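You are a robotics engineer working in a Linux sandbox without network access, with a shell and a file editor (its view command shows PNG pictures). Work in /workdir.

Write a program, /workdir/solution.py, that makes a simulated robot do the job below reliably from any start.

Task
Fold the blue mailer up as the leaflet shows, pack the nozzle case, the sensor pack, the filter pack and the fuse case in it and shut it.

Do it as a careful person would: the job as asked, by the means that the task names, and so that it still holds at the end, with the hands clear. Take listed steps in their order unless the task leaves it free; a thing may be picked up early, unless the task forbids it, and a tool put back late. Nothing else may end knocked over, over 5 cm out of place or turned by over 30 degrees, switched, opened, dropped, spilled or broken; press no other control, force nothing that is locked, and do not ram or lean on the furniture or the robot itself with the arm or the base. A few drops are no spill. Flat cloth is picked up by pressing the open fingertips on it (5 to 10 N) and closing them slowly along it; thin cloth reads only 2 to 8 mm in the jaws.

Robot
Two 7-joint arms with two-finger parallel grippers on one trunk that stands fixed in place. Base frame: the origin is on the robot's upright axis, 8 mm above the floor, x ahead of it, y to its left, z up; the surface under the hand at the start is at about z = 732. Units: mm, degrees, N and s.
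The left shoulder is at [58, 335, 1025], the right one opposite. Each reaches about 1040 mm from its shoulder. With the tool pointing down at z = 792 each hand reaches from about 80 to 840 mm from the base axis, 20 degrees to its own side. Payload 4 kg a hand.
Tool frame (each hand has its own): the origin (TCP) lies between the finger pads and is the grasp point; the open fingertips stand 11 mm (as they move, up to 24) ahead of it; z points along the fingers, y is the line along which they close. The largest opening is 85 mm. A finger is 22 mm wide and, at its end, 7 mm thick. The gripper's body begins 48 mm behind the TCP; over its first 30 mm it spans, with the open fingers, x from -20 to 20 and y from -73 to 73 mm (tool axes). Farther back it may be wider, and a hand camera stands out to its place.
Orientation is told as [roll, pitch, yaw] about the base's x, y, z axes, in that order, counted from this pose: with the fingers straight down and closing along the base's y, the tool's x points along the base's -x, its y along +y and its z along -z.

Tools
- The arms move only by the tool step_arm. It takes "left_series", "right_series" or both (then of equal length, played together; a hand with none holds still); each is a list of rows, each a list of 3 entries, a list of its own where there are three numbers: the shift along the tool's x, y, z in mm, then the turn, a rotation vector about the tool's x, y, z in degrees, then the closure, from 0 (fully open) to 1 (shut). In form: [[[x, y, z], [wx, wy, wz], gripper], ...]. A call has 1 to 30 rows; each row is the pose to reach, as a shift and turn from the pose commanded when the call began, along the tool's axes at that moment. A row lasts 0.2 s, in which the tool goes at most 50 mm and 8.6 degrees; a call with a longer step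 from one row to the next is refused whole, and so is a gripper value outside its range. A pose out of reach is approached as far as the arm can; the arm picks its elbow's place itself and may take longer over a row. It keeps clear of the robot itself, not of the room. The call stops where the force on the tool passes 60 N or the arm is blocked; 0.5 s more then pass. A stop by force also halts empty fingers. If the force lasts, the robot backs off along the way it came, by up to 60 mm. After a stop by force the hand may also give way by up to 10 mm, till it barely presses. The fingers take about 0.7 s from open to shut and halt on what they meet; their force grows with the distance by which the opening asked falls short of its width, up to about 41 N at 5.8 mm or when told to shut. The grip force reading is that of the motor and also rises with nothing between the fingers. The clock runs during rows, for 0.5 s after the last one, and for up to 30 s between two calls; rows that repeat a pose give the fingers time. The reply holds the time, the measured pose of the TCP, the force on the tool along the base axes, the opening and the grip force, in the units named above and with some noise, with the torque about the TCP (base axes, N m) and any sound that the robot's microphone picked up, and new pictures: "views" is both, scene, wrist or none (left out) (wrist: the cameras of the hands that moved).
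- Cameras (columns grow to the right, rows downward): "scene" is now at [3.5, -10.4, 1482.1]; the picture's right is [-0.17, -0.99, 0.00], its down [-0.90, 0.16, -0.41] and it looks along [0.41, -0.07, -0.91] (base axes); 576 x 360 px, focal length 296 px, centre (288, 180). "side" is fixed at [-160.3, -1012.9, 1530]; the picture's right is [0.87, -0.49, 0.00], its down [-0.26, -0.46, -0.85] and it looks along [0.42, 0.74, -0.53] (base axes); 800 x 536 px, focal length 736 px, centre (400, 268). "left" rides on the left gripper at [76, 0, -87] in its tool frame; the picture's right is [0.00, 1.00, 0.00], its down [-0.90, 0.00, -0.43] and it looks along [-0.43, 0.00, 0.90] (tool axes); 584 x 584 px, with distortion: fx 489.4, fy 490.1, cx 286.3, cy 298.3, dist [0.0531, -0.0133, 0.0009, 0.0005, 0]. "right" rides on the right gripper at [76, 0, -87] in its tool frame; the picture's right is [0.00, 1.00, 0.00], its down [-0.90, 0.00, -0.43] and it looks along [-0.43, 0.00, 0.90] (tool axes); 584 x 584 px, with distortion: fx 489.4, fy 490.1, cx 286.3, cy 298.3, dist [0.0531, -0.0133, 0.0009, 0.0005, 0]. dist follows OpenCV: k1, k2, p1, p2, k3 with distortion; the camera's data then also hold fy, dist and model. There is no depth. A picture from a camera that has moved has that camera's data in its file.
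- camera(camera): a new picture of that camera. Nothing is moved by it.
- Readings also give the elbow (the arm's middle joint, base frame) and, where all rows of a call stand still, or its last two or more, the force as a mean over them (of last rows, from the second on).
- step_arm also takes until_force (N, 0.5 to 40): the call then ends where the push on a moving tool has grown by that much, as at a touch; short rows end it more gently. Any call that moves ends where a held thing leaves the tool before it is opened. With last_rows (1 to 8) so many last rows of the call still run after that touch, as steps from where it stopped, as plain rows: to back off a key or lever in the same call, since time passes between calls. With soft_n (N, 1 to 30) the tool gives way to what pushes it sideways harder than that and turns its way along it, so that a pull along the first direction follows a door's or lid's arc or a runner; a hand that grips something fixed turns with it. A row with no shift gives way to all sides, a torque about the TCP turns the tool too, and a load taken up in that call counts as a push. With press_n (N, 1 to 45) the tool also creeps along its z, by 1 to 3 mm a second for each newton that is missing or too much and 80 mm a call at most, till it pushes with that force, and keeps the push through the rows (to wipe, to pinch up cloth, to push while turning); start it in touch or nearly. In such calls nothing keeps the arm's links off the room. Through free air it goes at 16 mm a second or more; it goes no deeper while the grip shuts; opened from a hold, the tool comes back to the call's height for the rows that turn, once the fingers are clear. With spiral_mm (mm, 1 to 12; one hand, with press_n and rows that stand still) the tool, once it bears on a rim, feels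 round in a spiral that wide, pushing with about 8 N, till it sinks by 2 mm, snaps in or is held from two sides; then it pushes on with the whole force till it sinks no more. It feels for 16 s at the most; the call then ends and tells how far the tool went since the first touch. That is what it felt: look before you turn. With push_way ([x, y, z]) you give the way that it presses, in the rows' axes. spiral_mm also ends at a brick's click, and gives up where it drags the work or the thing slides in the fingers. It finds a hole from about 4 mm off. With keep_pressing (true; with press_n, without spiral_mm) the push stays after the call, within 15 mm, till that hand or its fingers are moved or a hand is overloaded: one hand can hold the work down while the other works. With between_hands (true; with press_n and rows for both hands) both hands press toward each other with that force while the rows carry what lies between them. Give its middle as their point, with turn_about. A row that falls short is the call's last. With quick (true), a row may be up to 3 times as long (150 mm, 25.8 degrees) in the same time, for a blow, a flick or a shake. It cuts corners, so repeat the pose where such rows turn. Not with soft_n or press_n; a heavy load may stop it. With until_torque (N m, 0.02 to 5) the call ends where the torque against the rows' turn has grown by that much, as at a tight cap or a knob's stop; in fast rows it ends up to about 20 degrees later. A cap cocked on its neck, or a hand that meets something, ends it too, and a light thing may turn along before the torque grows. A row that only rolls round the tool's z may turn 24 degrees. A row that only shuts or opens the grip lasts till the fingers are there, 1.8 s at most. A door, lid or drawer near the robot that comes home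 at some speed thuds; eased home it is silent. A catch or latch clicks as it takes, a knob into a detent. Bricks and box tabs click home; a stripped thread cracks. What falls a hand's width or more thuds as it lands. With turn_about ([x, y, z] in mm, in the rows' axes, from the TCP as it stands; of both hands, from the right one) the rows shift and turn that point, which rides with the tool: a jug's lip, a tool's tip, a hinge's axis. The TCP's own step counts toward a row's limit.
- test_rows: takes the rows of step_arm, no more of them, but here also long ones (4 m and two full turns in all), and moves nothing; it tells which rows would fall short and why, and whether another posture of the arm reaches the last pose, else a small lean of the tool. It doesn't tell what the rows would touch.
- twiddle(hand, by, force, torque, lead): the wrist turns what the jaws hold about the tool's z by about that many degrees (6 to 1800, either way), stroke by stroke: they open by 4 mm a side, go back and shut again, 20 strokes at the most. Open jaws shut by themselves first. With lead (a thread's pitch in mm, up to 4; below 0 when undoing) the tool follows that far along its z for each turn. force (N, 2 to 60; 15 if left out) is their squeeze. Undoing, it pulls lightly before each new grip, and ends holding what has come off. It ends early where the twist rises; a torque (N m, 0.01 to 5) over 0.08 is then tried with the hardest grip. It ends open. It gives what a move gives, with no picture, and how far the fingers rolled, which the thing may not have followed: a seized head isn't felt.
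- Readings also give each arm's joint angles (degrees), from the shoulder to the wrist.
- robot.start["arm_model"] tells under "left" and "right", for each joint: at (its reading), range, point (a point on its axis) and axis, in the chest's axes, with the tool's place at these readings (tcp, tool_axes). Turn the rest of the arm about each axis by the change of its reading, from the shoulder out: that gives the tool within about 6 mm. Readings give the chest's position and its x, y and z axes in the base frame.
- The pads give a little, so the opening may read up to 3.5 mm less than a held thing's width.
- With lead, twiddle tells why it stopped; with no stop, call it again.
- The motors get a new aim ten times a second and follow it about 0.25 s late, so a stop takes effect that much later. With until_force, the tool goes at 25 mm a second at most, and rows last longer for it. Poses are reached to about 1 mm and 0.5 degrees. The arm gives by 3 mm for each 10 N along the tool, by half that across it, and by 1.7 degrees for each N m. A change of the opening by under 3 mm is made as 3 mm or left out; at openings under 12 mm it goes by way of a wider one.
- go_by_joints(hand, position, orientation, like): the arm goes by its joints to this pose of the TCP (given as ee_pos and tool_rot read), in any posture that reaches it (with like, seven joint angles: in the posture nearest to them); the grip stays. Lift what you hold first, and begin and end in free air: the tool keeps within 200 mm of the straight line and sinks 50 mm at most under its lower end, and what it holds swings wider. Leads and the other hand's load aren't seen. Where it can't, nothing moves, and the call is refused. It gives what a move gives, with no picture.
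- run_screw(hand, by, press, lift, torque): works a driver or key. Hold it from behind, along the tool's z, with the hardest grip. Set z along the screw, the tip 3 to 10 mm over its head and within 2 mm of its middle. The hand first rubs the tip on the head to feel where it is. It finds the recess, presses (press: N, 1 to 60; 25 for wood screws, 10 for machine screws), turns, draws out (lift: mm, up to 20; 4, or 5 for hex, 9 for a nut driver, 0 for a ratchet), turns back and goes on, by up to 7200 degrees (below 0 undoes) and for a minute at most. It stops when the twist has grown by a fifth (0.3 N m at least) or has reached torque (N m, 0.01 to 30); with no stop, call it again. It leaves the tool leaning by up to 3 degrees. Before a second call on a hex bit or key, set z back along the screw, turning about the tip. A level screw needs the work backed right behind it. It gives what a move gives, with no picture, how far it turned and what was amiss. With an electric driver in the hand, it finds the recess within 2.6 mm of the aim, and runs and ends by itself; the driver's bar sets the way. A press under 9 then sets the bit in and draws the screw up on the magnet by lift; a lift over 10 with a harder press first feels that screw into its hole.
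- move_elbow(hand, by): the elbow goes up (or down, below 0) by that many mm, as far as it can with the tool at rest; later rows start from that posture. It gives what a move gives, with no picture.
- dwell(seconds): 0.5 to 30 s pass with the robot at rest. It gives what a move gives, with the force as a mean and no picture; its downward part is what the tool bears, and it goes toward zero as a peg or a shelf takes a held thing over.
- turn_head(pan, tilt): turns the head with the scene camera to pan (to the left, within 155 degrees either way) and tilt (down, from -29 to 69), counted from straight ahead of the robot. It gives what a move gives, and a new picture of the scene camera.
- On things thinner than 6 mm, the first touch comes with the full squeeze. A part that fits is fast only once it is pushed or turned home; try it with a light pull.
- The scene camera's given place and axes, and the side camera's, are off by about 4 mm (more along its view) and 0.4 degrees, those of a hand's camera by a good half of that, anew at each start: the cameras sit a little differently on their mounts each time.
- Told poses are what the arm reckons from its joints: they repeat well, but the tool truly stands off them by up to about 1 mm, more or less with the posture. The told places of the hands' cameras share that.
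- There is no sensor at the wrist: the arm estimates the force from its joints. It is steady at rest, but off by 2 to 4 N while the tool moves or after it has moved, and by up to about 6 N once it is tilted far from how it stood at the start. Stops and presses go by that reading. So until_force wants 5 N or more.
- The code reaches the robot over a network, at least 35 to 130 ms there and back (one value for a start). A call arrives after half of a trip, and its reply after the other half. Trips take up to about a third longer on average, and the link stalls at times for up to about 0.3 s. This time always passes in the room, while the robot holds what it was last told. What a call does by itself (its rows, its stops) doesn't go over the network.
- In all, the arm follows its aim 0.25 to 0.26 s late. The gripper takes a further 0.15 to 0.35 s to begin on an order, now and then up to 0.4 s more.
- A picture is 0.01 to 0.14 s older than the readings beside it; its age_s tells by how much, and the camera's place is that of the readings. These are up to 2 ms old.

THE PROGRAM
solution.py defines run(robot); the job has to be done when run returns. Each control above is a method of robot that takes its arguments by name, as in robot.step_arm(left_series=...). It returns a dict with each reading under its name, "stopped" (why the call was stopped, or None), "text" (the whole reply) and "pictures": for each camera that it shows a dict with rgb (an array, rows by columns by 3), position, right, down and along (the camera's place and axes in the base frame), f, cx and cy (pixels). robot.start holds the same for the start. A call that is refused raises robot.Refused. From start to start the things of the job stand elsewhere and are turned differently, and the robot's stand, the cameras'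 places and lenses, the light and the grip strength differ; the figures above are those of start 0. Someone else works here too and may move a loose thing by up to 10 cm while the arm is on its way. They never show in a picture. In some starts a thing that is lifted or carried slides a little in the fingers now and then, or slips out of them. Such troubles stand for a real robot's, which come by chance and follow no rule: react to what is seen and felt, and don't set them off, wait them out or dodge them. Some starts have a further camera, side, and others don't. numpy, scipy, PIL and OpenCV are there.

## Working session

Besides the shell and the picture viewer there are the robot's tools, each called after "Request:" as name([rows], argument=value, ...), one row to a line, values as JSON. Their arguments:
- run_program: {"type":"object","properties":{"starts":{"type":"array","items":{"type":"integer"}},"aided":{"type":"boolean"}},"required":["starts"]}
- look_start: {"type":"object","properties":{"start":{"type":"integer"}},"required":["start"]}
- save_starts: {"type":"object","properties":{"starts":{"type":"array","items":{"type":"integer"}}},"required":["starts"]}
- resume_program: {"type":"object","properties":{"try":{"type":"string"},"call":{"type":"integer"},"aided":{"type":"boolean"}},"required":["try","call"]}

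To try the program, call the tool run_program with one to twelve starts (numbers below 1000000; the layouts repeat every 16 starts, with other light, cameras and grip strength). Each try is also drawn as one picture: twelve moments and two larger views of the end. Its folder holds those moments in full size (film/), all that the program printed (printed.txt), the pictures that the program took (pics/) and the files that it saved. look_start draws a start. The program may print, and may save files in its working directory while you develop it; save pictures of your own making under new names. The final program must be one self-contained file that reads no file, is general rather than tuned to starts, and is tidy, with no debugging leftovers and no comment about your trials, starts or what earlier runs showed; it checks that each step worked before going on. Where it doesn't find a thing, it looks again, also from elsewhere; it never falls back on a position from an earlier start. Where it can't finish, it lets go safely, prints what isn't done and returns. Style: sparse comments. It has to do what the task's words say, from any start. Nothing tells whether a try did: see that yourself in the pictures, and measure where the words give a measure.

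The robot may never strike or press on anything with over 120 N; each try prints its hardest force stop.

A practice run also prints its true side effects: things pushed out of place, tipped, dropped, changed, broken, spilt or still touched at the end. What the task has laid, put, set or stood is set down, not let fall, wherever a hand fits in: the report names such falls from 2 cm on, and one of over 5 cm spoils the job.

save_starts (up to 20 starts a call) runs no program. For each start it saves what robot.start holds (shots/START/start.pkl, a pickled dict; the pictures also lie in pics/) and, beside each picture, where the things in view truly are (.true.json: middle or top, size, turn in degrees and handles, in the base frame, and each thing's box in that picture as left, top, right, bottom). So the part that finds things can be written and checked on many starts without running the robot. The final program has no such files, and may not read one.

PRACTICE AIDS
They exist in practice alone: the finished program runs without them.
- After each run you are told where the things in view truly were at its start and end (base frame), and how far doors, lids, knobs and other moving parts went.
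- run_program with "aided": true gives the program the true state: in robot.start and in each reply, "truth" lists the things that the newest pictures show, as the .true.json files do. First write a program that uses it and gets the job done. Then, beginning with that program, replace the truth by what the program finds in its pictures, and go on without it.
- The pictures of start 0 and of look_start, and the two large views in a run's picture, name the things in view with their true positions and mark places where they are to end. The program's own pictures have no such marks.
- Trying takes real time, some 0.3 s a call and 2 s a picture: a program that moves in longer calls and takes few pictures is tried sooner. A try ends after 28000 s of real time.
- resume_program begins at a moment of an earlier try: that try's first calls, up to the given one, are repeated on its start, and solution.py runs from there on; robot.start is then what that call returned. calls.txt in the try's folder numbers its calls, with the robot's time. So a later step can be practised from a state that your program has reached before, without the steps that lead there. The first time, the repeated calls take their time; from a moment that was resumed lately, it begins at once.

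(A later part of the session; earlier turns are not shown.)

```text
truly, parts that move: blue mailer right back ear turns from 90 (shut) to 0 (open) degrees: 0 at the start, -75.2 to 159.9 on the way, 89.5 at the end; blue mailer right lid wing turns from 90 (shut) to 0 (open) degrees: 0 at the start, 0 to 160.5 on the way, 89.4 at the end; blue mailer right inner wall turns from 90 (shut) to 0 (open) degrees: 0 at the start, 0 to 110 on the way, 86.6 at the end; blue mailer right wall top turns from 90 (shut) to 0 (open) degrees: 0 at the start, 0 to 99.2 on the way, 92.7 at the end; blue mailer right outer wall turns from 90 (shut) to 0 (open) degrees: -0 at the start, -0 to 90.5 on the way, 89.5 at the end; blue mailer left back ear turns from 90 (shut) to 0 (open) degrees: 0 at the start, -76.8 to 159.3 on the way, 89.5 at the end; blue mailer left wall top turns from 90 (shut) to 0 (open) degrees: 0 at the start, 0 to 98.5 on the way, 94.8 at the end; blue mailer left outer wall turns from 90 (shut) to 0 (open) degrees: -0 at the start, -0 to 90.5 on the way, 89.6 at the end
tries 0:1@33 1:1@119 2:1@143 3:1@174 4:1@196 5:1@234 6:1@267 7:1@284 8:1@301 9:1@319 10:1@347 11:1@384 12:1@412 13:1@440 14:1@473

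start 4: the program ran to its end; ended at 890 s after 619 calls; force stops 0; side effects: none; picture: runs/073_start4/film.png
truly, at the start (base frame, mm): blue mailer middle [511.0, 222.0, 735.0], turned -174.0 degrees; nozzle case middle [335.0, 392.0, 742.0], turned 86.0 degrees; blue mailer inside top [512.0, 218.0, 737.0], turned -174.0 degrees; sensor pack middle [400.0, 384.0, 742.0], turned -79.0 degrees; filter pack middle [336.0, 89.0, 742.0], turned -86.0 degrees; fuse case middle [372.0, -98.0, 742.0], turned 74.0 degrees; blue mailer right lid wing middle [423.0, 41.0, 735.0], turned to 0.0 degrees (shut 90.0, open 0.0); blue mailer right back ear middle [402.0, 125.0, 735.0], turned to 0.0 degrees (shut 90.0, open 0.0); blue mailer lid middle [530.0, 54.0, 735.0], turned to -0.0 degrees (shut 90.0, open 0.0); blue mailer tuck flap middle [539.0, -25.0, 735.0], turned to -0.0 degrees (shut 90.0, open 0.0); blue mailer front wall middle [502.0, 306.0, 735.0], turned to 0.0 degrees (shut 90.0, open 0.0); blue mailer back wall middle [521.0, 137.0, 735.0], turned to -0.0 degrees (shut 90.0, open 0.0); blue mailer right wall top middle [353.0, 204.0, 735.0], turned to 0.0 degrees (shut 90.0, open 0.0); blue mailer right inner wall middle [322.0, 201.0, 735.0], turned to 0.0 degrees (shut 90.0, open 0.0); blue mailer right outer wall middle [385.0, 208.0, 735.0], turned to -0.0 degrees (shut 90.0, open 0.0); blue mailer left front ear middle [621.0, 318.0, 735.0], turned to -0.0 degrees (shut 90.0, open 0.0)
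truly, at the end (base frame, mm): blue mailer middle [373.0, -6.0, 735.0], turned -99.0 degrees; nozzle case middle [384.0, 57.0, 745.0], turned -14.0 degrees; blue mailer inside top [377.0, -6.0, 737.0], turned -99.0 degrees; sensor pack middle [344.0, -71.0, 745.0], turned 165.0 degrees; filter pack middle [379.0, -19.0, 745.0], turned 72.0 degrees; fuse case middle [342.0, -3.0, 745.0], turned -105.0 degrees; blue mailer right lid wing middle [387.0, -97.0, 846.0], turned to 87.2 degrees (shut 90.0, open 0.0); blue mailer left lid wing middle [416.0, 79.0, 846.0], turned to 80.4 degrees (shut 90.0, open 0.0); blue mailer tuck flap middle [391.0, -9.0, 902.0], turned to 82.0 degrees (shut 90.0, open 0.0); blue mailer left wall top middle [388.0, 88.0, 792.0], turned to 94.7 degrees (shut 90.0, open 0.0); blue mailer lid middle [421.0, -14.0, 847.0], turned to 4.9 degrees (shut 90.0, open 0.0); blue mailer right wall top middle [357.0, -100.0, 792.0], turned to 92.5 degrees (shut 90.0, open 0.0); blue mailer left outer wall middle [388.0, 91.0, 764.0], turned to 89.5 degrees (shut 90.0, open 0.0); blue mailer right back ear middle [388.0, -105.0, 762.0], turned to 89.5 degrees (shut 90.0, open 0.0); blue mailer left inner wall middle [387.0, 84.0, 764.0], turned to 84.6 degrees (shut 90.0, open 0.0); blue mailer left back ear middle [418.0, 83.0, 762.0], turned to 89.5 degrees (shut 90.0, open 0.0)
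truly, parts that move: blue mailer right lid wing turns from 90 (shut) to 0 (open) degrees: 0 at the start, 0 to 156.9 on the way, 87.2 at the end; blue mailer right back ear turns from 90 (shut) to 0 (open) degrees: 0 at the start, -64 to 157.8 on the way, 89.5 at the end; blue mailer lid turns from 90 (shut) to 0 (open) degrees: -0 at the start, -68.1 to 31 on the way, 4.9 at the end; blue mailer tuck flap turns from 90 (shut) to 0 (open) degrees: -0 at the start, -0 to 139.6 on the way, 82 at the end; blue mailer front wall turns from 90 (shut) to 0 (open) degrees: 0 at the start, 0 to 144.1 on the way, 90.5 at the end; blue mailer back wall turns from 90 (shut) to 0 (open) degrees: -0 at the start, -0 to 156.7 on the way, 91.2 at the end; blue mailer right wall top turns from 90 (shut) to 0 (open) degrees: 0 at the start, 0 to 98.2 on the way, 92.5 at the end; blue mailer right inner wall turns from 90 (shut) to 0 (open) degrees: 0 at the start, 0 to 102.8 on the way, 86.8 at the end
Setback: stopped in row 10 (left hand): the held thing left the tool; the commanded pose is now the measured one
Setback: the flap has missed the inside of the front wall
Setback: the mailer has moved
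Setback: the mailer has moved
Setback: the flap has missed the inside of the front wall
Setback: the mailer does not look as expected
Setback: the mailer has moved
Setback: the flap has missed the inside of the front wall
FAILED shut the lid
tries 0:1@35 1:1@130 2:1@154 3:1@184 4:1@206 5:1@242 6:1@275 7:1@292 8:1@309 9:1@327 10:1@355 11:1@391 12:2@439 13:1@468 14:3@620

start 5: the program ran to its end; ended at 816 s after 532 calls; force stops 0; side effects: none; picture: runs/073_start5/film.png
truly, at the start (base frame, mm): blue mailer middle [493.0, -25.0, 734.0], turned -164.0 degrees; nozzle case middle [458.0, 253.0, 741.0], turned -128.0 degrees; blue mailer inside top [494.0, -29.0, 736.0], turned -164.0 degrees; sensor pack middle [649.0, 223.0, 741.0], turned -52.0 degrees; filter pack middle [301.0, -286.0, 741.0], turned 159.0 degrees; fuse case middle [507.0, -384.0, 741.0], turned -22.0 degrees; blue mailer right lid wing middle [434.0, -217.0, 734.0], turned to 0.0 degrees (shut 90.0, open 0.0); blue mailer lid middle [538.0, -187.0, 734.0], turned to -0.0 degrees (shut 90.0, open 0.0); blue mailer tuck flap middle [560.0, -264.0, 734.0], turned to -0.0 degrees (shut 90.0, open 0.0); blue mailer back wall middle [516.0, -107.0, 734.0], turned to -0.0 degrees (shut 90.0, open 0.0); blue mailer right back ear middle [400.0, -138.0, 734.0], turned to 0.0 degrees (shut 90.0, open 0.0); blue mailer left lid wing middle [642.0, -159.0, 734.0], turned to 0.0 degrees (shut 90.0, open 0.0); blue mailer front wall middle [470.0, 57.0, 734.0], turned to 0.0 degrees (shut 90.0, open 0.0); blue mailer right front ear middle [355.0, 23.0, 734.0], turned to -0.0 degrees (shut 90.0, open 0.0); blue mailer right outer wall middle [370.0, -59.0, 734.0], turned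 to -0.0 degrees (shut 90.0, open 0.0); blue mailer left back ear middle [631.0, -73.0, 734.0], turned to 0.0 degrees (shut 90.0, open 0.0)
truly, at the end (base frame, mm): blue mailer middle [452.0, -2.0, 734.0], turned -93.0 degrees; nozzle case middle [459.0, 56.0, 744.0], turned 178.0 degrees; blue mailer inside top [456.0, -2.0, 736.0], turned -93.0 degrees; sensor pack middle [450.0, -65.0, 744.0], turned 177.0 degrees; filter pack middle [478.0, -7.0, 744.0], turned -93.0 degrees; fuse case middle [435.0, -6.0, 744.0], turned 87.0 degrees; blue mailer left wall top middle [457.0, 93.0, 791.0], turned to 94.1 degrees (shut 90.0, open 0.0); blue mailer right wall top middle [448.0, -97.0, 791.0], turned to 92.8 degrees (shut 90.0, open 0.0); blue mailer left lid wing middle [457.0, 86.0, 768.0], turned to 87.7 degrees (shut 90.0, open 0.0); blue mailer left outer wall middle [457.0, 97.0, 763.0], turned to 89.6 degrees (shut 90.0, open 0.0); blue mailer left front ear middle [425.0, 95.0, 762.0], turned to 89.5 degrees (shut 90.0, open 0.0); blue mailer right lid wing middle [448.0, -89.0, 768.0], turned to 88.9 degrees (shut 90.0, open 0.0); blue mailer left inner wall middle [457.0, 90.0, 763.0], turned to 86.3 degrees (shut 90.0, open 0.0); blue mailer right outer wall middle [447.0, -100.0, 763.0], turned to 89.5 degrees (shut 90.0, open 0.0); blue mailer right inner wall middle [448.0, -93.0, 763.0], turned to 86.4 degrees (shut 90.0, open 0.0); blue mailer left back ear middle [488.0, 92.0, 761.0], turned to 89.5 degrees (shut 90.0, open 0.0)
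truly, parts that move: blue mailer right lid wing turns from 90 (shut) to 0 (open) degrees: 0 at the start, 0 to 158 on the way, 88.9 at the end; blue mailer lid turns from 90 (shut) to 0 (open) degrees: -0 at the start, -64.2 to 91.5 on the way, 91.5 at the end; blue mailer tuck flap turns from 90 (shut) to 0 (open) degrees: -0 at the start, -0 to 96.7 on the way, 88 at the end; blue mailer back wall turns from 90 (shut) to 0 (open) degrees: -0 at the start, -0 to 154 on the way, 90.9 at the end; blue mailer right back ear turns from 90 (shut) to 0 (open) degrees: 0 at the start, -55 to 158.4 on the way, 89.5 at the end; blue mailer left lid wing turns from 90 (shut) to 0 (open) degrees: 0 at the start, 0 to 154 on the way, 87.7 at the end; blue mailer front wall turns from 90 (shut) to 0 (open) degrees: 0 at the start, 0 to 142.9 on the way, 89.4 at the end; blue mailer right front ear turns from 90 (shut) to 0 (open) degrees: -0 at the start, -18.3 to 162.1 on the way, 89.5 at the end
Setback: the fingers find nothing to press on
Setback: stopped in row 10 (left hand): the held thing left the tool; the commanded pose is now the measured one
tries 0:1@33 1:1@96 2:1@141 3:1@172 4:1@194 5:1@230 6:2@298 7:1@315 8:1@332 9:1@350 10:1@378 11:2@433 12:1@471 13:1@499 14:1@532

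start 6: the program ran to its end; ended at 735 s after 484 calls; force stops 0; side effects: none; picture: runs/073_start6/film.png
truly, at the start (base frame, mm): blue mailer middle [467.0, -77.0, 749.0], turned -80.0 degrees; nozzle case middle [408.0, 214.0, 755.0], turned 73.0 degrees; blue mailer inside top [471.0, -76.0, 750.0], turned -80.0 degrees; sensor pack middle [508.0, 181.0, 756.0], turned 95.0 degrees; filter pack middle [337.0, -460.0, 755.0], turned -88.0 degrees; fuse case middle [543.0, -375.0, 755.0], turned -143.0 degrees; blue mailer right inner wall middle [501.0, -264.0, 749.0], turned to 0.0 degrees (shut 90.0, open 0.0); blue mailer left front ear middle [364.0, 27.0, 749.0], turned to -0.0 degrees (shut 90.0, open 0.0); blue mailer right wall top middle [495.0, -233.0, 749.0], turned to 0.0 degrees (shut 90.0, open 0.0); blue mailer left outer wall middle [445.0, 48.0, 749.0], turned to -0.0 degrees (shut 90.0, open 0.0); blue mailer left wall top middle [440.0, 80.0, 749.0], turned to 0.0 degrees (shut 90.0, open 0.0); blue mailer left inner wall middle [434.0, 111.0, 749.0], turned to 0.0 degrees (shut 90.0, open 0.0); blue mailer right outer wall middle [490.0, -202.0, 749.0], turned to -0.0 degrees (shut 90.0, open 0.0); blue mailer front wall middle [384.0, -91.0, 749.0], turned to 0.0 degrees (shut 90.0, open 0.0); blue mailer right back ear middle [571.0, -180.0, 749.0], turned to 0.0 degrees (shut 90.0, open 0.0); blue mailer left back ear middle [529.0, 56.0, 749.0], turned to 0.0 degrees (shut 90.0, open 0.0)
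truly, at the end (base frame, mm): blue mailer middle [432.0, 2.0, 749.0], turned -93.0 degrees; nozzle case middle [439.0, 60.0, 758.0], turned -4.0 degrees; blue mailer inside top [436.0, 1.0, 750.0], turned -93.0 degrees; sensor pack middle [430.0, -61.0, 759.0], turned -4.0 degrees; filter pack middle [456.0, -4.0, 758.0], turned 87.0 degrees; fuse case middle [414.0, -1.0, 758.0], turned -93.0 degrees; blue mailer left wall top middle [438.0, 97.0, 806.0], turned to 94.3 degrees (shut 90.0, open 0.0); blue mailer right wall top middle [426.0, -93.0, 806.0], turned to 92.7 degrees (shut 90.0, open 0.0); blue mailer left lid wing middle [438.0, 89.0, 783.0], turned to 87.7 degrees (shut 90.0, open 0.0); blue mailer left outer wall middle [438.0, 100.0, 778.0], turned to 89.6 degrees (shut 90.0, open 0.0); blue mailer right lid wing middle [427.0, -86.0, 783.0], turned to 88.9 degrees (shut 90.0, open 0.0); blue mailer left front ear middle [406.0, 98.0, 776.0], turned to 89.5 degrees (shut 90.0, open 0.0); blue mailer right outer wall middle [426.0, -97.0, 778.0], turned to 89.5 degrees (shut 90.0, open 0.0); blue mailer left inner wall middle [438.0, 93.0, 777.0], turned to 86.1 degrees (shut 90.0, open 0.0); blue mailer right inner wall middle [426.0, -90.0, 778.0], turned to 86.5 degrees (shut 90.0, open 0.0); blue mailer right front ear middle [394.0, -91.0, 776.0], turned to 89.5 degrees (shut 90.0, open 0.0)
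truly, parts that move: blue mailer right inner wall turns from 90 (shut) to 0 (open) degrees: 0 at the start, 0 to 109.7 on the way, 86.5 at the end; blue mailer left front ear turns from 90 (shut) to 0 (open) degrees: -0 at the start, -20.5 to 160 on the way, 89.5 at the end; blue mailer right wall top turns from 90 (shut) to 0 (open) degrees: 0 at the start, 0 to 99 on the way, 92.7 at the end; blue mailer left outer wall turns from 90 (shut) to 0 (open) degrees: -0 at the start, -0 to 90.4 on the way, 89.6 at the end; blue mailer left wall top turns from 90 (shut) to 0 (open) degrees: 0 at the start, 0 to 98.3 on the way, 94.3 at the end; blue mailer left inner wall turns from 90 (shut) to 0 (open) degrees: 0 at the start, 0 to 102 on the way, 86.1 at the end; blue mailer right outer wall turns from 90 (shut) to 0 (open) degrees: -0 at the start, -0 to 90.5 on the way, 89.5 at the end; blue mailer front wall turns from 90 (shut) to 0 (open) degrees: 0 at the start, 0 to 143.7 on the way, 89.4 at the end
tries 0:1@33 1:1@132 2:1@156 3:1@187 4:1@209 5:1@245 6:1@278 7:1@295 8:1@312 9:1@330 10:1@358 11:1@394 12:1@423 13:1@451 14:1@484

start 7: the program ran to its end; ended at 835 s after 525 calls; force stops 0; side effects: none; picture: runs/073_start7/film.png
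truly, at the start (base frame, mm): blue mailer middle [430.0, -36.0, 740.0], turned -120.0 degrees; nozzle case middle [390.0, 212.0, 746.0], turned 78.0 degrees; blue mailer inside top [434.0, -38.0, 741.0], turned -120.0 degrees; sensor pack middle [555.0, 188.0, 747.0], turned -166.0 degrees; filter pack middle [361.0, -426.0, 746.0], turned 179.0 degrees; fuse case middle [363.0, -313.0, 746.0], turned -44.0 degrees; blue mailer left inner wall middle [526.0, 128.0, 740.0], turned to 0.0 degrees (shut 90.0, open 0.0); blue mailer left wall top middle [510.0, 101.0, 740.0], turned to 0.0 degrees (shut 90.0, open 0.0); blue mailer left outer wall middle [494.0, 74.0, 740.0], turned to -0.0 degrees (shut 90.0, open 0.0); blue mailer left back ear middle [563.0, 26.0, 740.0], turned to 0.0 degrees (shut 90.0, open 0.0); blue mailer left front ear middle [418.0, 110.0, 740.0], turned to -0.0 degrees (shut 90.0, open 0.0); blue mailer left lid wing middle [631.0, -28.0, 740.0], turned to 0.0 degrees (shut 90.0, open 0.0); blue mailer back wall middle [504.0, -79.0, 740.0], turned to -0.0 degrees (shut 90.0, open 0.0); blue mailer front wall middle [357.0, 7.0, 740.0], turned to 0.0 degrees (shut 90.0, open 0.0); blue mailer right lid wing middle [523.0, -214.0, 740.0], turned to 0.0 degrees (shut 90.0, open 0.0); blue mailer right back ear middle [443.0, -182.0, 740.0], turned to 0.0 degrees (shut 90.0, open 0.0)
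truly, at the end (base frame, mm): blue mailer middle [451.0, -7.0, 740.0], turned -93.0 degrees; nozzle case middle [458.0, 50.0, 749.0], turned -4.0 degrees; blue mailer inside top [455.0, -8.0, 741.0], turned -93.0 degrees; sensor pack middle [448.0, -70.0, 750.0], turned -4.0 degrees; filter pack middle [477.0, -13.0, 749.0], turned -94.0 degrees; fuse case middle [434.0, -11.0, 749.0], turned 86.0 degrees; blue mailer left wall top middle [457.0, 88.0, 797.0], turned to 91.0 degrees (shut 90.0, open 0.0); blue mailer right wall top middle [445.0, -102.0, 796.0], turned to 94.9 degrees (shut 90.0, open 0.0); blue mailer left lid wing middle [457.0, 80.0, 773.0], turned to 88.9 degrees (shut 90.0, open 0.0); blue mailer left outer wall middle [457.0, 91.0, 768.0], turned to 89.5 degrees (shut 90.0, open 0.0); blue mailer right lid wing middle [446.0, -95.0, 773.0], turned to 87.8 degrees (shut 90.0, open 0.0); blue mailer left front ear middle [425.0, 90.0, 767.0], turned to 89.5 degrees (shut 90.0, open 0.0); blue mailer left inner wall middle [457.0, 84.0, 768.0], turned to 88.3 degrees (shut 90.0, open 0.0); blue mailer right outer wall middle [445.0, -106.0, 768.0], turned to 89.6 degrees (shut 90.0, open 0.0); blue mailer right inner wall middle [445.0, -99.0, 768.0], turned to 85.4 degrees (shut 90.0, open 0.0); blue mailer right front ear middle [413.0, -100.0, 767.0], turned to 89.5 degrees (shut 90.0, open 0.0)
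truly, parts that move: blue mailer left inner wall turns from 90 (shut) to 0 (open) degrees: 0 at the start, 0 to 112.4 on the way, 88.3 at the end; blue mailer left wall top turns from 90 (shut) to 0 (open) degrees: 0 at the start, 0 to 95.1 on the way, 91 at the end; blue mailer left outer wall turns from 90 (shut) to 0 (open) degrees: -0 at the start, -0 to 90.5 on the way, 89.5 at the end; blue mailer left back ear turns from 90 (shut) to 0 (open) degrees: 0 at the start, -40.5 to 159.4 on the way, 89.5 at the end; blue mailer left front ear turns from 90 (shut) to 0 (open) degrees: -0 at the start, -22 to 159.4 on the way, 89.5 at the end; blue mailer left lid wing turns from 90 (shut) to 0 (open) degrees: 0 at the start, 0 to 155.6 on the way, 88.9 at the end; blue mailer back wall turns from 90 (shut) to 0 (open) degrees: -0 at the start, -0 to 150.1 on the way, 90.9 at the end; blue mailer front wall turns from 90 (shut) to 0 (open) degrees: 0 at the start, 0 to 144.3 on the way, 89.4 at the end
tries 0:1@34 1:1@140 2:1@164 3:1@195 4:1@220 5:2@289 6:1@322 7:1@339 8:1@356 9:1@374 10:1@402 11:1@439 12:1@467 13:1@495 14:1@525

start 8: the program ran to its end; ended at 779 s after 510 calls; force stops 0; side effects: none; picture: runs/073_start8/film.png
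truly, at the start (base frame, mm): blue mailer middle [613.0, -193.0, 745.0], turned 84.0 degrees; nozzle case middle [374.0, 267.0, 751.0], turned -135.0 degrees; blue mailer inside top [609.0, -193.0, 746.0], turned 84.0 degrees; sensor pack middle [479.0, 301.0, 752.0], turned 118.0 degrees; filter pack middle [330.0, -300.0, 751.0], turned -45.0 degrees; fuse case middle [393.0, -434.0, 751.0], turned 176.0 degrees; blue mailer right inner wall middle [634.0, -4.0, 745.0], turned to 0.0 degrees (shut 90.0, open 0.0); blue mailer right wall top middle [630.0, -36.0, 745.0], turned to 0.0 degrees (shut 90.0, open 0.0); blue mailer left lid wing middle [433.0, -282.0, 745.0], turned to 0.0 degrees (shut 90.0, open 0.0); blue mailer right back ear middle [543.0, -65.0, 745.0], turned to 0.0 degrees (shut 90.0, open 0.0); blue mailer right lid wing middle [456.0, -68.0, 745.0], turned to 0.0 degrees (shut 90.0, open 0.0); blue mailer left back ear middle [517.0, -303.0, 745.0], turned to 0.0 degrees (shut 90.0, open 0.0); blue mailer right outer wall middle [627.0, -67.0, 745.0], turned to -0.0 degrees (shut 90.0, open 0.0); blue mailer lid middle [445.0, -175.0, 745.0], turned to -0.0 degrees (shut 90.0, open 0.0); blue mailer left inner wall middle [592.0, -382.0, 745.0], turned to 0.0 degrees (shut 90.0, open 0.0); blue mailer left wall top middle [595.0, -351.0, 745.0], turned to 0.0 degrees (shut 90.0, open 0.0)
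truly, at the end (base frame, mm): blue mailer middle [450.0, -2.0, 745.0], turned -91.0 degrees; nozzle case middle [456.0, 57.0, 754.0], turned 179.0 degrees; blue mailer inside top [454.0, -2.0, 746.0], turned -91.0 degrees; sensor pack middle [453.0, -64.0, 755.0], turned -2.0 degrees; filter pack middle [476.0, -6.0, 754.0], turned 89.0 degrees; fuse case middle [433.0, -5.0, 754.0], turned -91.0 degrees; blue mailer right wall top middle [448.0, -97.0, 802.0], turned to 92.7 degrees (shut 90.0, open 0.0); blue mailer left wall top middle [452.0, 93.0, 802.0], turned to 94.6 degrees (shut 90.0, open 0.0); blue mailer right lid wing middle [449.0, -89.0, 779.0], turned to 88.9 degrees (shut 90.0, open 0.0); blue mailer left lid wing middle [452.0, 86.0, 779.0], turned to 87.7 degrees (shut 90.0, open 0.0); blue mailer right outer wall middle [448.0, -100.0, 774.0], turned to 89.5 degrees (shut 90.0, open 0.0); blue mailer left outer wall middle [452.0, 97.0, 774.0], turned to 89.6 degrees (shut 90.0, open 0.0); blue mailer right inner wall middle [448.0, -93.0, 774.0], turned to 86.5 degrees (shut 90.0, open 0.0); blue mailer left inner wall middle [452.0, 90.0, 773.0], turned to 85.7 degrees (shut 90.0, open 0.0); blue mailer left front ear middle [420.0, 94.0, 772.0], turned to 89.5 degrees (shut 90.0, open 0.0); blue mailer right front ear middle [416.0, -96.0, 772.0], turned to 89.5 degrees (shut 90.0, open 0.0)
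truly, parts that move: blue mailer right inner wall turns from 90 (shut) to 0 (open) degrees: 0 at the start, 0 to 109 on the way, 86.5 at the end; blue mailer right wall top turns from 90 (shut) to 0 (open) degrees: 0 at the start, 0 to 99 on the way, 92.7 at the end; blue mailer left lid wing turns from 90 (shut) to 0 (open) degrees: 0 at the start, 0 to 149.9 on the way, 87.7 at the end; blue mailer right back ear turns from 90 (shut) to 0 (open) degrees: 0 at the start, -42.4 to 161.7 on the way, 89.5 at the end; blue mailer right lid wing turns from 90 (shut) to 0 (open) degrees: 0 at the start, 0 to 159.9 on the way, 88.9 at the end; blue mailer left back ear turns from 90 (shut) to 0 (open) degrees: 0 at the start, -42.4 to 160.1 on the way, 89.5 at the end; blue mailer right outer wall turns from 90 (shut) to 0 (open) degrees: -0 at the start, -0 to 90.5 on the way, 89.5 at the end; blue mailer lid turns from 90 (shut) to 0 (open) degrees: -0 at the start, -61.5 to 91.4 on the way, 91.3 at the end
tries 0:1@33 1:1@156 2:1@180 3:1@211 4:1@236 5:1@272 6:1@305 7:1@322 8:1@339 9:1@357 10:1@385 11:1@421 12:1@449 13:1@477 14:1@510

start 9: the program ran to its end; ended at 750 s after 477 calls; force stops 0; side effects: none; picture: runs/073_start9/film.png
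truly, at the start (base frame, mm): blue mailer middle [543.0, 7.0, 732.0], turned -54.0 degrees; nozzle case middle [592.0, 297.0, 739.0], turned 178.0 degrees; blue mailer inside top [546.0, 10.0, 734.0], turned -54.0 degrees; sensor pack middle [718.0, 265.0, 739.0], turned 85.0 degrees; filter pack middle [754.0, -191.0, 739.0], turned 102.0 degrees; fuse case middle [621.0, -326.0, 739.0], turned -72.0 degrees; blue mailer left inner wall middle [431.0, 161.0, 732.0], turned to 0.0 degrees (shut 90.0, open 0.0); blue mailer left back ear middle [540.0, 154.0, 732.0], turned to 0.0 degrees (shut 90.0, open 0.0); blue mailer left wall top middle [449.0, 136.0, 732.0], turned to 0.0 degrees (shut 90.0, open 0.0); blue mailer left outer wall middle [468.0, 110.0, 732.0], turned to -0.0 degrees (shut 90.0, open 0.0); blue mailer left lid wing middle [616.0, 194.0, 732.0], turned to 0.0 degrees (shut 90.0, open 0.0); blue mailer right front ear middle [546.0, -139.0, 732.0], turned to -0.0 degrees (shut 90.0, open 0.0); blue mailer front wall middle [475.0, -43.0, 732.0], turned to 0.0 degrees (shut 90.0, open 0.0); blue mailer left front ear middle [405.0, 55.0, 732.0], turned to -0.0 degrees (shut 90.0, open 0.0); blue mailer right outer wall middle [618.0, -95.0, 732.0], turned to -0.0 degrees (shut 90.0, open 0.0); blue mailer right wall top middle [637.0, -121.0, 732.0], turned to 0.0 degrees (shut 90.0, open 0.0)
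truly, at the end (base frame, mm): blue mailer middle [485.0, -3.0, 732.0], turned -89.0 degrees; nozzle case middle [487.0, 55.0, 742.0], turned 1.0 degrees; blue mailer inside top [489.0, -3.0, 734.0], turned -89.0 degrees; sensor pack middle [489.0, -66.0, 742.0], turned 1.0 degrees; filter pack middle [511.0, -6.0, 742.0], turned -89.0 degrees; fuse case middle [468.0, -8.0, 742.0], turned 90.0 degrees; blue mailer right wall top middle [486.0, -98.0, 789.0], turned to 92.9 degrees (shut 90.0, open 0.0); blue mailer left wall top middle [484.0, 92.0, 789.0], turned to 91.8 degrees (shut 90.0, open 0.0); blue mailer right lid wing middle [486.0, -90.0, 766.0], turned to 88.9 degrees (shut 90.0, open 0.0); blue mailer left lid wing middle [484.0, 84.0, 766.0], turned to 88.9 degrees (shut 90.0, open 0.0); blue mailer right outer wall middle [486.0, -102.0, 761.0], turned to 89.5 degrees (shut 90.0, open 0.0); blue mailer left outer wall middle [484.0, 95.0, 761.0], turned to 89.5 degrees (shut 90.0, open 0.0); blue mailer right inner wall middle [486.0, -94.0, 761.0], turned to 86.4 degrees (shut 90.0, open 0.0); blue mailer right front ear middle [454.0, -99.0, 760.0], turned to 89.5 degrees (shut 90.0, open 0.0); blue mailer left inner wall middle [484.0, 88.0, 761.0], turned to 87.4 degrees (shut 90.0, open 0.0); blue mailer left front ear middle [452.0, 92.0, 760.0], turned to 89.5 degrees (shut 90.0, open 0.0)
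truly, parts that move: blue mailer left inner wall turns from 90 (shut) to 0 (open) degrees: 0 at the start, 0 to 103.8 on the way, 87.4 at the end; blue mailer left back ear turns from 90 (shut) to 0 (open) degrees: 0 at the start, -35.6 to 159.7 on the way, 89.5 at the end; blue mailer left wall top turns from 90 (shut) to 0 (open) degrees: 0 at the start, 0 to 97.1 on the way, 91.8 at the end; blue mailer left outer wall turns from 90 (shut) to 0 (open) degrees: -0 at the start, -0 to 90.5 on the way, 89.5 at the end; blue mailer left lid wing turns from 90 (shut) to 0 (open) degrees: 0 at the start, 0 to 154.5 on the way, 88.9 at the end; blue mailer right front ear turns from 90 (shut) to 0 (open) degrees: -0 at the start, -22 to 162.4 on the way, 89.5 at the end; blue mailer front wall turns from 90 (shut) to 0 (open) degrees: 0 at the start, 0 to 144.3 on the way, 89.4 at the end; blue mailer left front ear turns from 90 (shut) to 0 (open) degrees: -0 at the start, -22 to 159.5 on the way, 89.5 at the end
Setback: a pose is out of reach
tries 0:1@35 1:1@112 2:1@136 3:1@167 4:1@189 5:1@225 6:1@258 7:1@279 8:1@296 9:1@315 10:1@344 11:1@379 12:1@418 13:1@447 14:1@477

start 10: the program ran to its end; ended at 706 s after 451 calls; force stops 0; side effects: none; picture: runs/073_start10/film.png
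truly, at the start (base frame, mm): blue mailer middle [538.0, 18.0, 741.0], turned -175.0 degrees; nozzle case middle [432.0, 307.0, 748.0], turned 39.0 degrees; blue mailer inside top [538.0, 14.0, 743.0], turned -175.0 degrees; sensor pack middle [598.0, 303.0, 748.0], turned -131.0 degrees; filter pack middle [379.0, -230.0, 748.0], turned 130.0 degrees; fuse case middle [552.0, -352.0, 748.0], turned 171.0 degrees; blue mailer front wall middle [531.0, 102.0, 741.0], turned to 0.0 degrees (shut 90.0, open 0.0); blue mailer right front ear middle [412.0, 92.0, 741.0], turned to -0.0 degrees (shut 90.0, open 0.0); blue mailer tuck flap middle [557.0, -229.0, 741.0], turned to -0.0 degrees (shut 90.0, open 0.0); blue mailer right lid wing middle [444.0, -159.0, 741.0], turned to 0.0 degrees (shut 90.0, open 0.0); blue mailer lid middle [551.0, -150.0, 741.0], turned to -0.0 degrees (shut 90.0, open 0.0); blue mailer left front ear middle [651.0, 111.0, 741.0], turned to -0.0 degrees (shut 90.0, open 0.0); blue mailer back wall middle [545.0, -67.0, 741.0], turned to -0.0 degrees (shut 90.0, open 0.0); blue mailer right outer wall middle [411.0, 8.0, 741.0], turned to -0.0 degrees (shut 90.0, open 0.0); blue mailer right back ear middle [425.0, -75.0, 741.0], turned to 0.0 degrees (shut 90.0, open 0.0); blue mailer left lid wing middle [659.0, -142.0, 741.0], turned to 0.0 degrees (shut 90.0, open 0.0)
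truly, at the end (base frame, mm): blue mailer middle [434.0, 2.0, 741.0], turned -91.0 degrees; nozzle case middle [440.0, 60.0, 751.0], turned -179.0 degrees; blue mailer inside top [438.0, 2.0, 743.0], turned -91.0 degrees; sensor pack middle [435.0, -60.0, 751.0], turned 179.0 degrees; filter pack middle [460.0, -2.0, 751.0], turned -91.0 degrees; fuse case middle [416.0, -2.0, 751.0], turned -91.0 degrees; blue mailer right wall top middle [433.0, -93.0, 798.0], turned to 92.9 degrees (shut 90.0, open 0.0); blue mailer left wall top middle [435.0, 97.0, 798.0], turned to 92.5 degrees (shut 90.0, open 0.0); blue mailer right lid wing middle [433.0, -85.0, 775.0], turned to 89.7 degrees (shut 90.0, open 0.0); blue mailer left lid wing middle [435.0, 89.0, 775.0], turned to 88.9 degrees (shut 90.0, open 0.0); blue mailer right outer wall middle [433.0, -97.0, 770.0], turned to 89.5 degrees (shut 90.0, open 0.0); blue mailer left outer wall middle [435.0, 100.0, 770.0], turned to 89.5 degrees (shut 90.0, open 0.0); blue mailer right inner wall middle [433.0, -89.0, 770.0], turned to 86.4 degrees (shut 90.0, open 0.0); blue mailer left inner wall middle [435.0, 93.0, 770.0], turned to 86.8 degrees (shut 90.0, open 0.0); blue mailer left front ear middle [403.0, 97.0, 769.0], turned to 89.5 degrees (shut 90.0, open 0.0); blue mailer right front ear middle [401.0, -93.0, 769.0], turned to 89.5 degrees (shut 90.0, open 0.0)
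truly, parts that move: blue mailer front wall turns from 90 (shut) to 0 (open) degrees: 0 at the start, 0 to 143.8 on the way, 89.4 at the end; blue mailer right front ear turns from 90 (shut) to 0 (open) degrees: -0 at the start, -20.6 to 162.6 on the way, 89.5 at the end; blue mailer tuck flap turns from 90 (shut) to 0 (open) degrees: -0 at the start, -0 to 95.6 on the way, 88 at the end; blue mailer right lid wing turns from 90 (shut) to 0 (open) degrees: 0 at the start, 0 to 160.7 on the way, 89.7 at the end; blue mailer lid turns from 90 (shut) to 0 (open) degrees: -0 at the start, -66.5 to 91.5 on the way, 91.5 at the end; blue mailer left front ear turns from 90 (shut) to 0 (open) degrees: -0 at the start, -20.6 to 159.9 on the way, 89.5 at the end; blue mailer back wall turns from 90 (shut) to 0 (open) degrees: -0 at the start, -0 to 155.9 on the way, 90.9 at the end; blue mailer right outer wall turns from 90 (shut) to 0 (open) degrees: -0 at the start, -0 to 90.5 on the way, 89.5 at the end
tries 0:1@33 1:1@100 2:1@124 3:1@155 4:1@177 5:1@212 6:1@245 7:1@262 8:1@279 9:1@297 10:1@326 11:1@362 12:1@390 13:1@418 14:1@451

start 11: the program ran to its end; ended at 894 s after 562 calls; force stops 0; side effects: none; picture: runs/073_start11/film.png
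truly, at the start (base frame, mm): blue mailer middle [450.0, -12.0, 733.0], turned -85.0 degrees; nozzle case middle [554.0, 310.0, 740.0], turned 117.0 degrees; blue mailer inside top [454.0, -12.0, 735.0], turned -85.0 degrees; sensor pack middle [669.0, 152.0, 740.0], turned 82.0 degrees; filter pack middle [373.0, -278.0, 740.0], turned 125.0 degrees; fuse case middle [466.0, -384.0, 740.0], turned 49.0 degrees; blue mailer right inner wall middle [466.0, -202.0, 733.0], turned to 0.0 degrees (shut 90.0, open 0.0); blue mailer right wall top middle [464.0, -171.0, 733.0], turned to 0.0 degrees (shut 90.0, open 0.0); blue mailer right outer wall middle [461.0, -139.0, 733.0], turned to -0.0 degrees (shut 90.0, open 0.0); blue mailer right back ear middle [544.0, -124.0, 733.0], turned to 0.0 degrees (shut 90.0, open 0.0); blue mailer left back ear middle [522.0, 114.0, 733.0], turned to 0.0 degrees (shut 90.0, open 0.0); blue mailer left inner wall middle [433.0, 177.0, 733.0], turned to 0.0 degrees (shut 90.0, open 0.0); blue mailer left wall top middle [436.0, 146.0, 733.0], turned to 0.0 degrees (shut 90.0, open 0.0); blue mailer left outer wall middle [438.0, 114.0, 733.0], turned to -0.0 degrees (shut 90.0, open 0.0); blue mailer right front ear middle [377.0, -139.0, 733.0], turned to -0.0 degrees (shut 90.0, open 0.0); blue mailer left lid wing middle [609.0, 110.0, 733.0], turned to 0.0 degrees (shut 90.0, open 0.0)
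truly, at the end (base frame, mm): blue mailer middle [452.0, 3.0, 733.0], turned -91.0 degrees; nozzle case middle [456.0, 63.0, 743.0], turned 0.0 degrees; blue mailer inside top [456.0, 3.0, 735.0], turned -91.0 degrees; sensor pack middle [454.0, -56.0, 743.0], turned -2.0 degrees; filter pack middle [479.0, 1.0, 743.0], turned -91.0 degrees; fuse case middle [435.0, 2.0, 743.0], turned -91.0 degrees; blue mailer right wall top middle [450.0, -92.0, 790.0], turned to 92.7 degrees (shut 90.0, open 0.0); blue mailer left wall top middle [454.0, 98.0, 790.0], turned to 93.9 degrees (shut 90.0, open 0.0); blue mailer right lid wing middle [450.0, -84.0, 767.0], turned to 88.9 degrees (shut 90.0, open 0.0); blue mailer left lid wing middle [454.0, 91.0, 767.0], turned to 88.0 degrees (shut 90.0, open 0.0); blue mailer right outer wall middle [450.0, -95.0, 762.0], turned to 89.5 degrees (shut 90.0, open 0.0); blue mailer left outer wall middle [454.0, 102.0, 762.0], turned to 89.6 degrees (shut 90.0, open 0.0); blue mailer right inner wall middle [450.0, -88.0, 762.0], turned to 86.6 degrees (shut 90.0, open 0.0); blue mailer left inner wall middle [454.0, 95.0, 762.0], turned to 86.2 degrees (shut 90.0, open 0.0); blue mailer left front ear middle [422.0, 99.0, 761.0], turned to 89.5 degrees (shut 90.0, open 0.0); blue mailer right front ear middle [418.0, -91.0, 761.0], turned to 89.5 degrees (shut 90.0, open 0.0)
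truly, parts that move: blue mailer right inner wall turns from 90 (shut) to 0 (open) degrees: 0 at the start, 0 to 109.5 on the way, 86.6 at the end; blue mailer right wall top turns from 90 (shut) to 0 (open) degrees: 0 at the start, 0 to 98.9 on the way, 92.7 at the end; blue mailer right outer wall turns from 90 (shut) to 0 (open) degrees: -0 at the start, -0 to 90.5 on the way, 89.5 at the end; blue mailer right back ear turns from 90 (shut) to 0 (open) degrees: 0 at the start, -59.2 to 159.7 on the way, 89.5 at the end; blue mailer left back ear turns from 90 (shut) to 0 (open) degrees: 0 at the start, -59.2 to 159.7 on the way, 89.5 at the end; blue mailer left inner wall turns from 90 (shut) to 0 (open) degrees: 0 at the start, 0 to 109.5 on the way, 86.2 at the end; blue mailer left wall top turns from 90 (shut) to 0 (open) degrees: 0 at the start, 0 to 98.8 on the way, 93.9 at the end; blue mailer left outer wall turns from 90 (shut) to 0 (open) degrees: -0 at the start, -0 to 90.5 on the way, 89.6 at the end
Setback: the views of the blank disagree
Setback: the views of the blank disagree
Setback: the views of the blank disagree
tries 0:4@87 1:1@208 2:1@232 3:1@263 4:1@285 5:1@322 6:1@356 7:1@373 8:1@390 9:1@408 10:1@436 11:1@472 12:1@500 13:1@529 14:1@562

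start 14: the program ran to its end; ended at 549 s after 332 calls; force stops 0; side effects: none; picture: runs/073_start14/film.png
truly, at the start (base frame, mm): blue mailer middle [544.0, 34.0, 748.0], turned -101.0 degrees; nozzle case middle [778.0, 274.0, 754.0], turned -15.0 degrees; blue mailer inside top [548.0, 34.0, 749.0], turned -101.0 degrees; sensor pack middle [649.0, 326.0, 755.0], turned -52.0 degrees; filter pack middle [415.0, -312.0, 754.0], turned 150.0 degrees; fuse case middle [515.0, -245.0, 754.0], turned -119.0 degrees; blue mailer right inner wall middle [509.0, -152.0, 748.0], turned to 0.0 degrees (shut 90.0, open 0.0); blue mailer right wall top middle [514.0, -122.0, 748.0], turned to 0.0 degrees (shut 90.0, open 0.0); blue mailer right outer wall middle [520.0, -90.0, 748.0], turned to -0.0 degrees (shut 90.0, open 0.0); blue mailer right back ear middle [604.0, -99.0, 748.0], turned to 0.0 degrees (shut 90.0, open 0.0); blue mailer left front ear middle [485.0, 168.0, 748.0], turned to -0.0 degrees (shut 90.0, open 0.0); blue mailer right front ear middle [440.0, -68.0, 748.0], turned to -0.0 degrees (shut 90.0, open 0.0); blue mailer left wall top middle [574.0, 190.0, 748.0], turned to 0.0 degrees (shut 90.0, open 0.0); blue mailer left inner wall middle [580.0, 221.0, 748.0], turned to 0.0 degrees (shut 90.0, open 0.0); blue mailer left outer wall middle [568.0, 159.0, 748.0], turned to -0.0 degrees (shut 90.0, open 0.0); blue mailer right lid wing middle [690.0, -103.0, 748.0], turned to 0.0 degrees (shut 90.0, open 0.0)
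truly, at the end (base frame, mm): blue mailer middle [475.0, 4.0, 748.0], turned -90.0 degrees; nozzle case middle [778.0, 274.0, 754.0], turned -15.0 degrees; blue mailer inside top [479.0, 4.0, 749.0], turned -90.0 degrees; sensor pack middle [649.0, 326.0, 755.0], turned -52.0 degrees; filter pack middle [415.0, -312.0, 754.0], turned 150.0 degrees; fuse case middle [523.0, -323.0, 754.0], turned -119.0 degrees; blue mailer left lid wing middle [558.0, 112.0, 854.0], turned to 0.1 degrees (shut 90.0, open 0.0); blue mailer right lid wing middle [560.0, -103.0, 854.0], turned to 0.1 degrees (shut 90.0, open 0.0); blue mailer left wall top middle [474.0, 99.0, 805.0], turned to 92.5 degrees (shut 90.0, open 0.0); blue mailer right wall top middle [475.0, -91.0, 805.0], turned to 92.8 degrees (shut 90.0, open 0.0); blue mailer tuck flap middle [598.0, 5.0, 923.0], turned to 1.0 degrees (shut 90.0, open 0.0); blue mailer left outer wall middle [474.0, 102.0, 777.0], turned to 89.5 degrees (shut 90.0, open 0.0); blue mailer right outer wall middle [475.0, -95.0, 777.0], turned to 89.5 degrees (shut 90.0, open 0.0); blue mailer left inner wall middle [474.0, 95.0, 777.0], turned to 86.8 degrees (shut 90.0, open 0.0); blue mailer right inner wall middle [475.0, -88.0, 777.0], turned to 86.5 degrees (shut 90.0, open 0.0); blue mailer left front ear middle [442.0, 99.0, 776.0], turned to 89.5 degrees (shut 90.0, open 0.0)
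truly, parts that move: blue mailer right inner wall turns from 90 (shut) to 0 (open) degrees: 0 at the start, 0 to 109.2 on the way, 86.5 at the end; blue mailer right wall top turns from 90 (shut) to 0 (open) degrees: 0 at the start, 0 to 99 on the way, 92.8 at the end; blue mailer right outer wall turns from 90 (shut) to 0 (open) degrees: -0 at the start, -0 to 90.4 on the way, 89.5 at the end; blue mailer right back ear turns from 90 (shut) to 0 (open) degrees: 0 at the start, -35.1 to 159.9 on the way, 89.5 at the end; blue mailer left front ear turns from 90 (shut) to 0 (open) degrees: -0 at the start, -17.6 to 158.9 on the way, 89.5 at the end; blue mailer right front ear turns from 90 (shut) to 0 (open) degrees: -0 at the start, -17.6 to 162.4 on the way, 89.5 at the end; blue mailer left wall top turns from 90 (shut) to 0 (open) degrees: 0 at the start, 0 to 98.5 on the way, 92.5 at the end; blue mailer left inner wall turns from 90 (shut) to 0 (open) degrees: 0 at the start, 0 to 100.9 on the way, 86.8 at the end
Setback: the views of the blank disagree
Setback: a pose is out of reach
Setback: a pose is out of reach
Setback: a pose is out of reach
Setback: a pose is out of reach
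Setback: a pose is out of reach
Setback: a pose is out of reach
FAILED bend the left wing
tries 0:2@51 1:1@139 2:1@163 3:1@194 4:1@216 5:1@251 6:1@284 7:6@333
```

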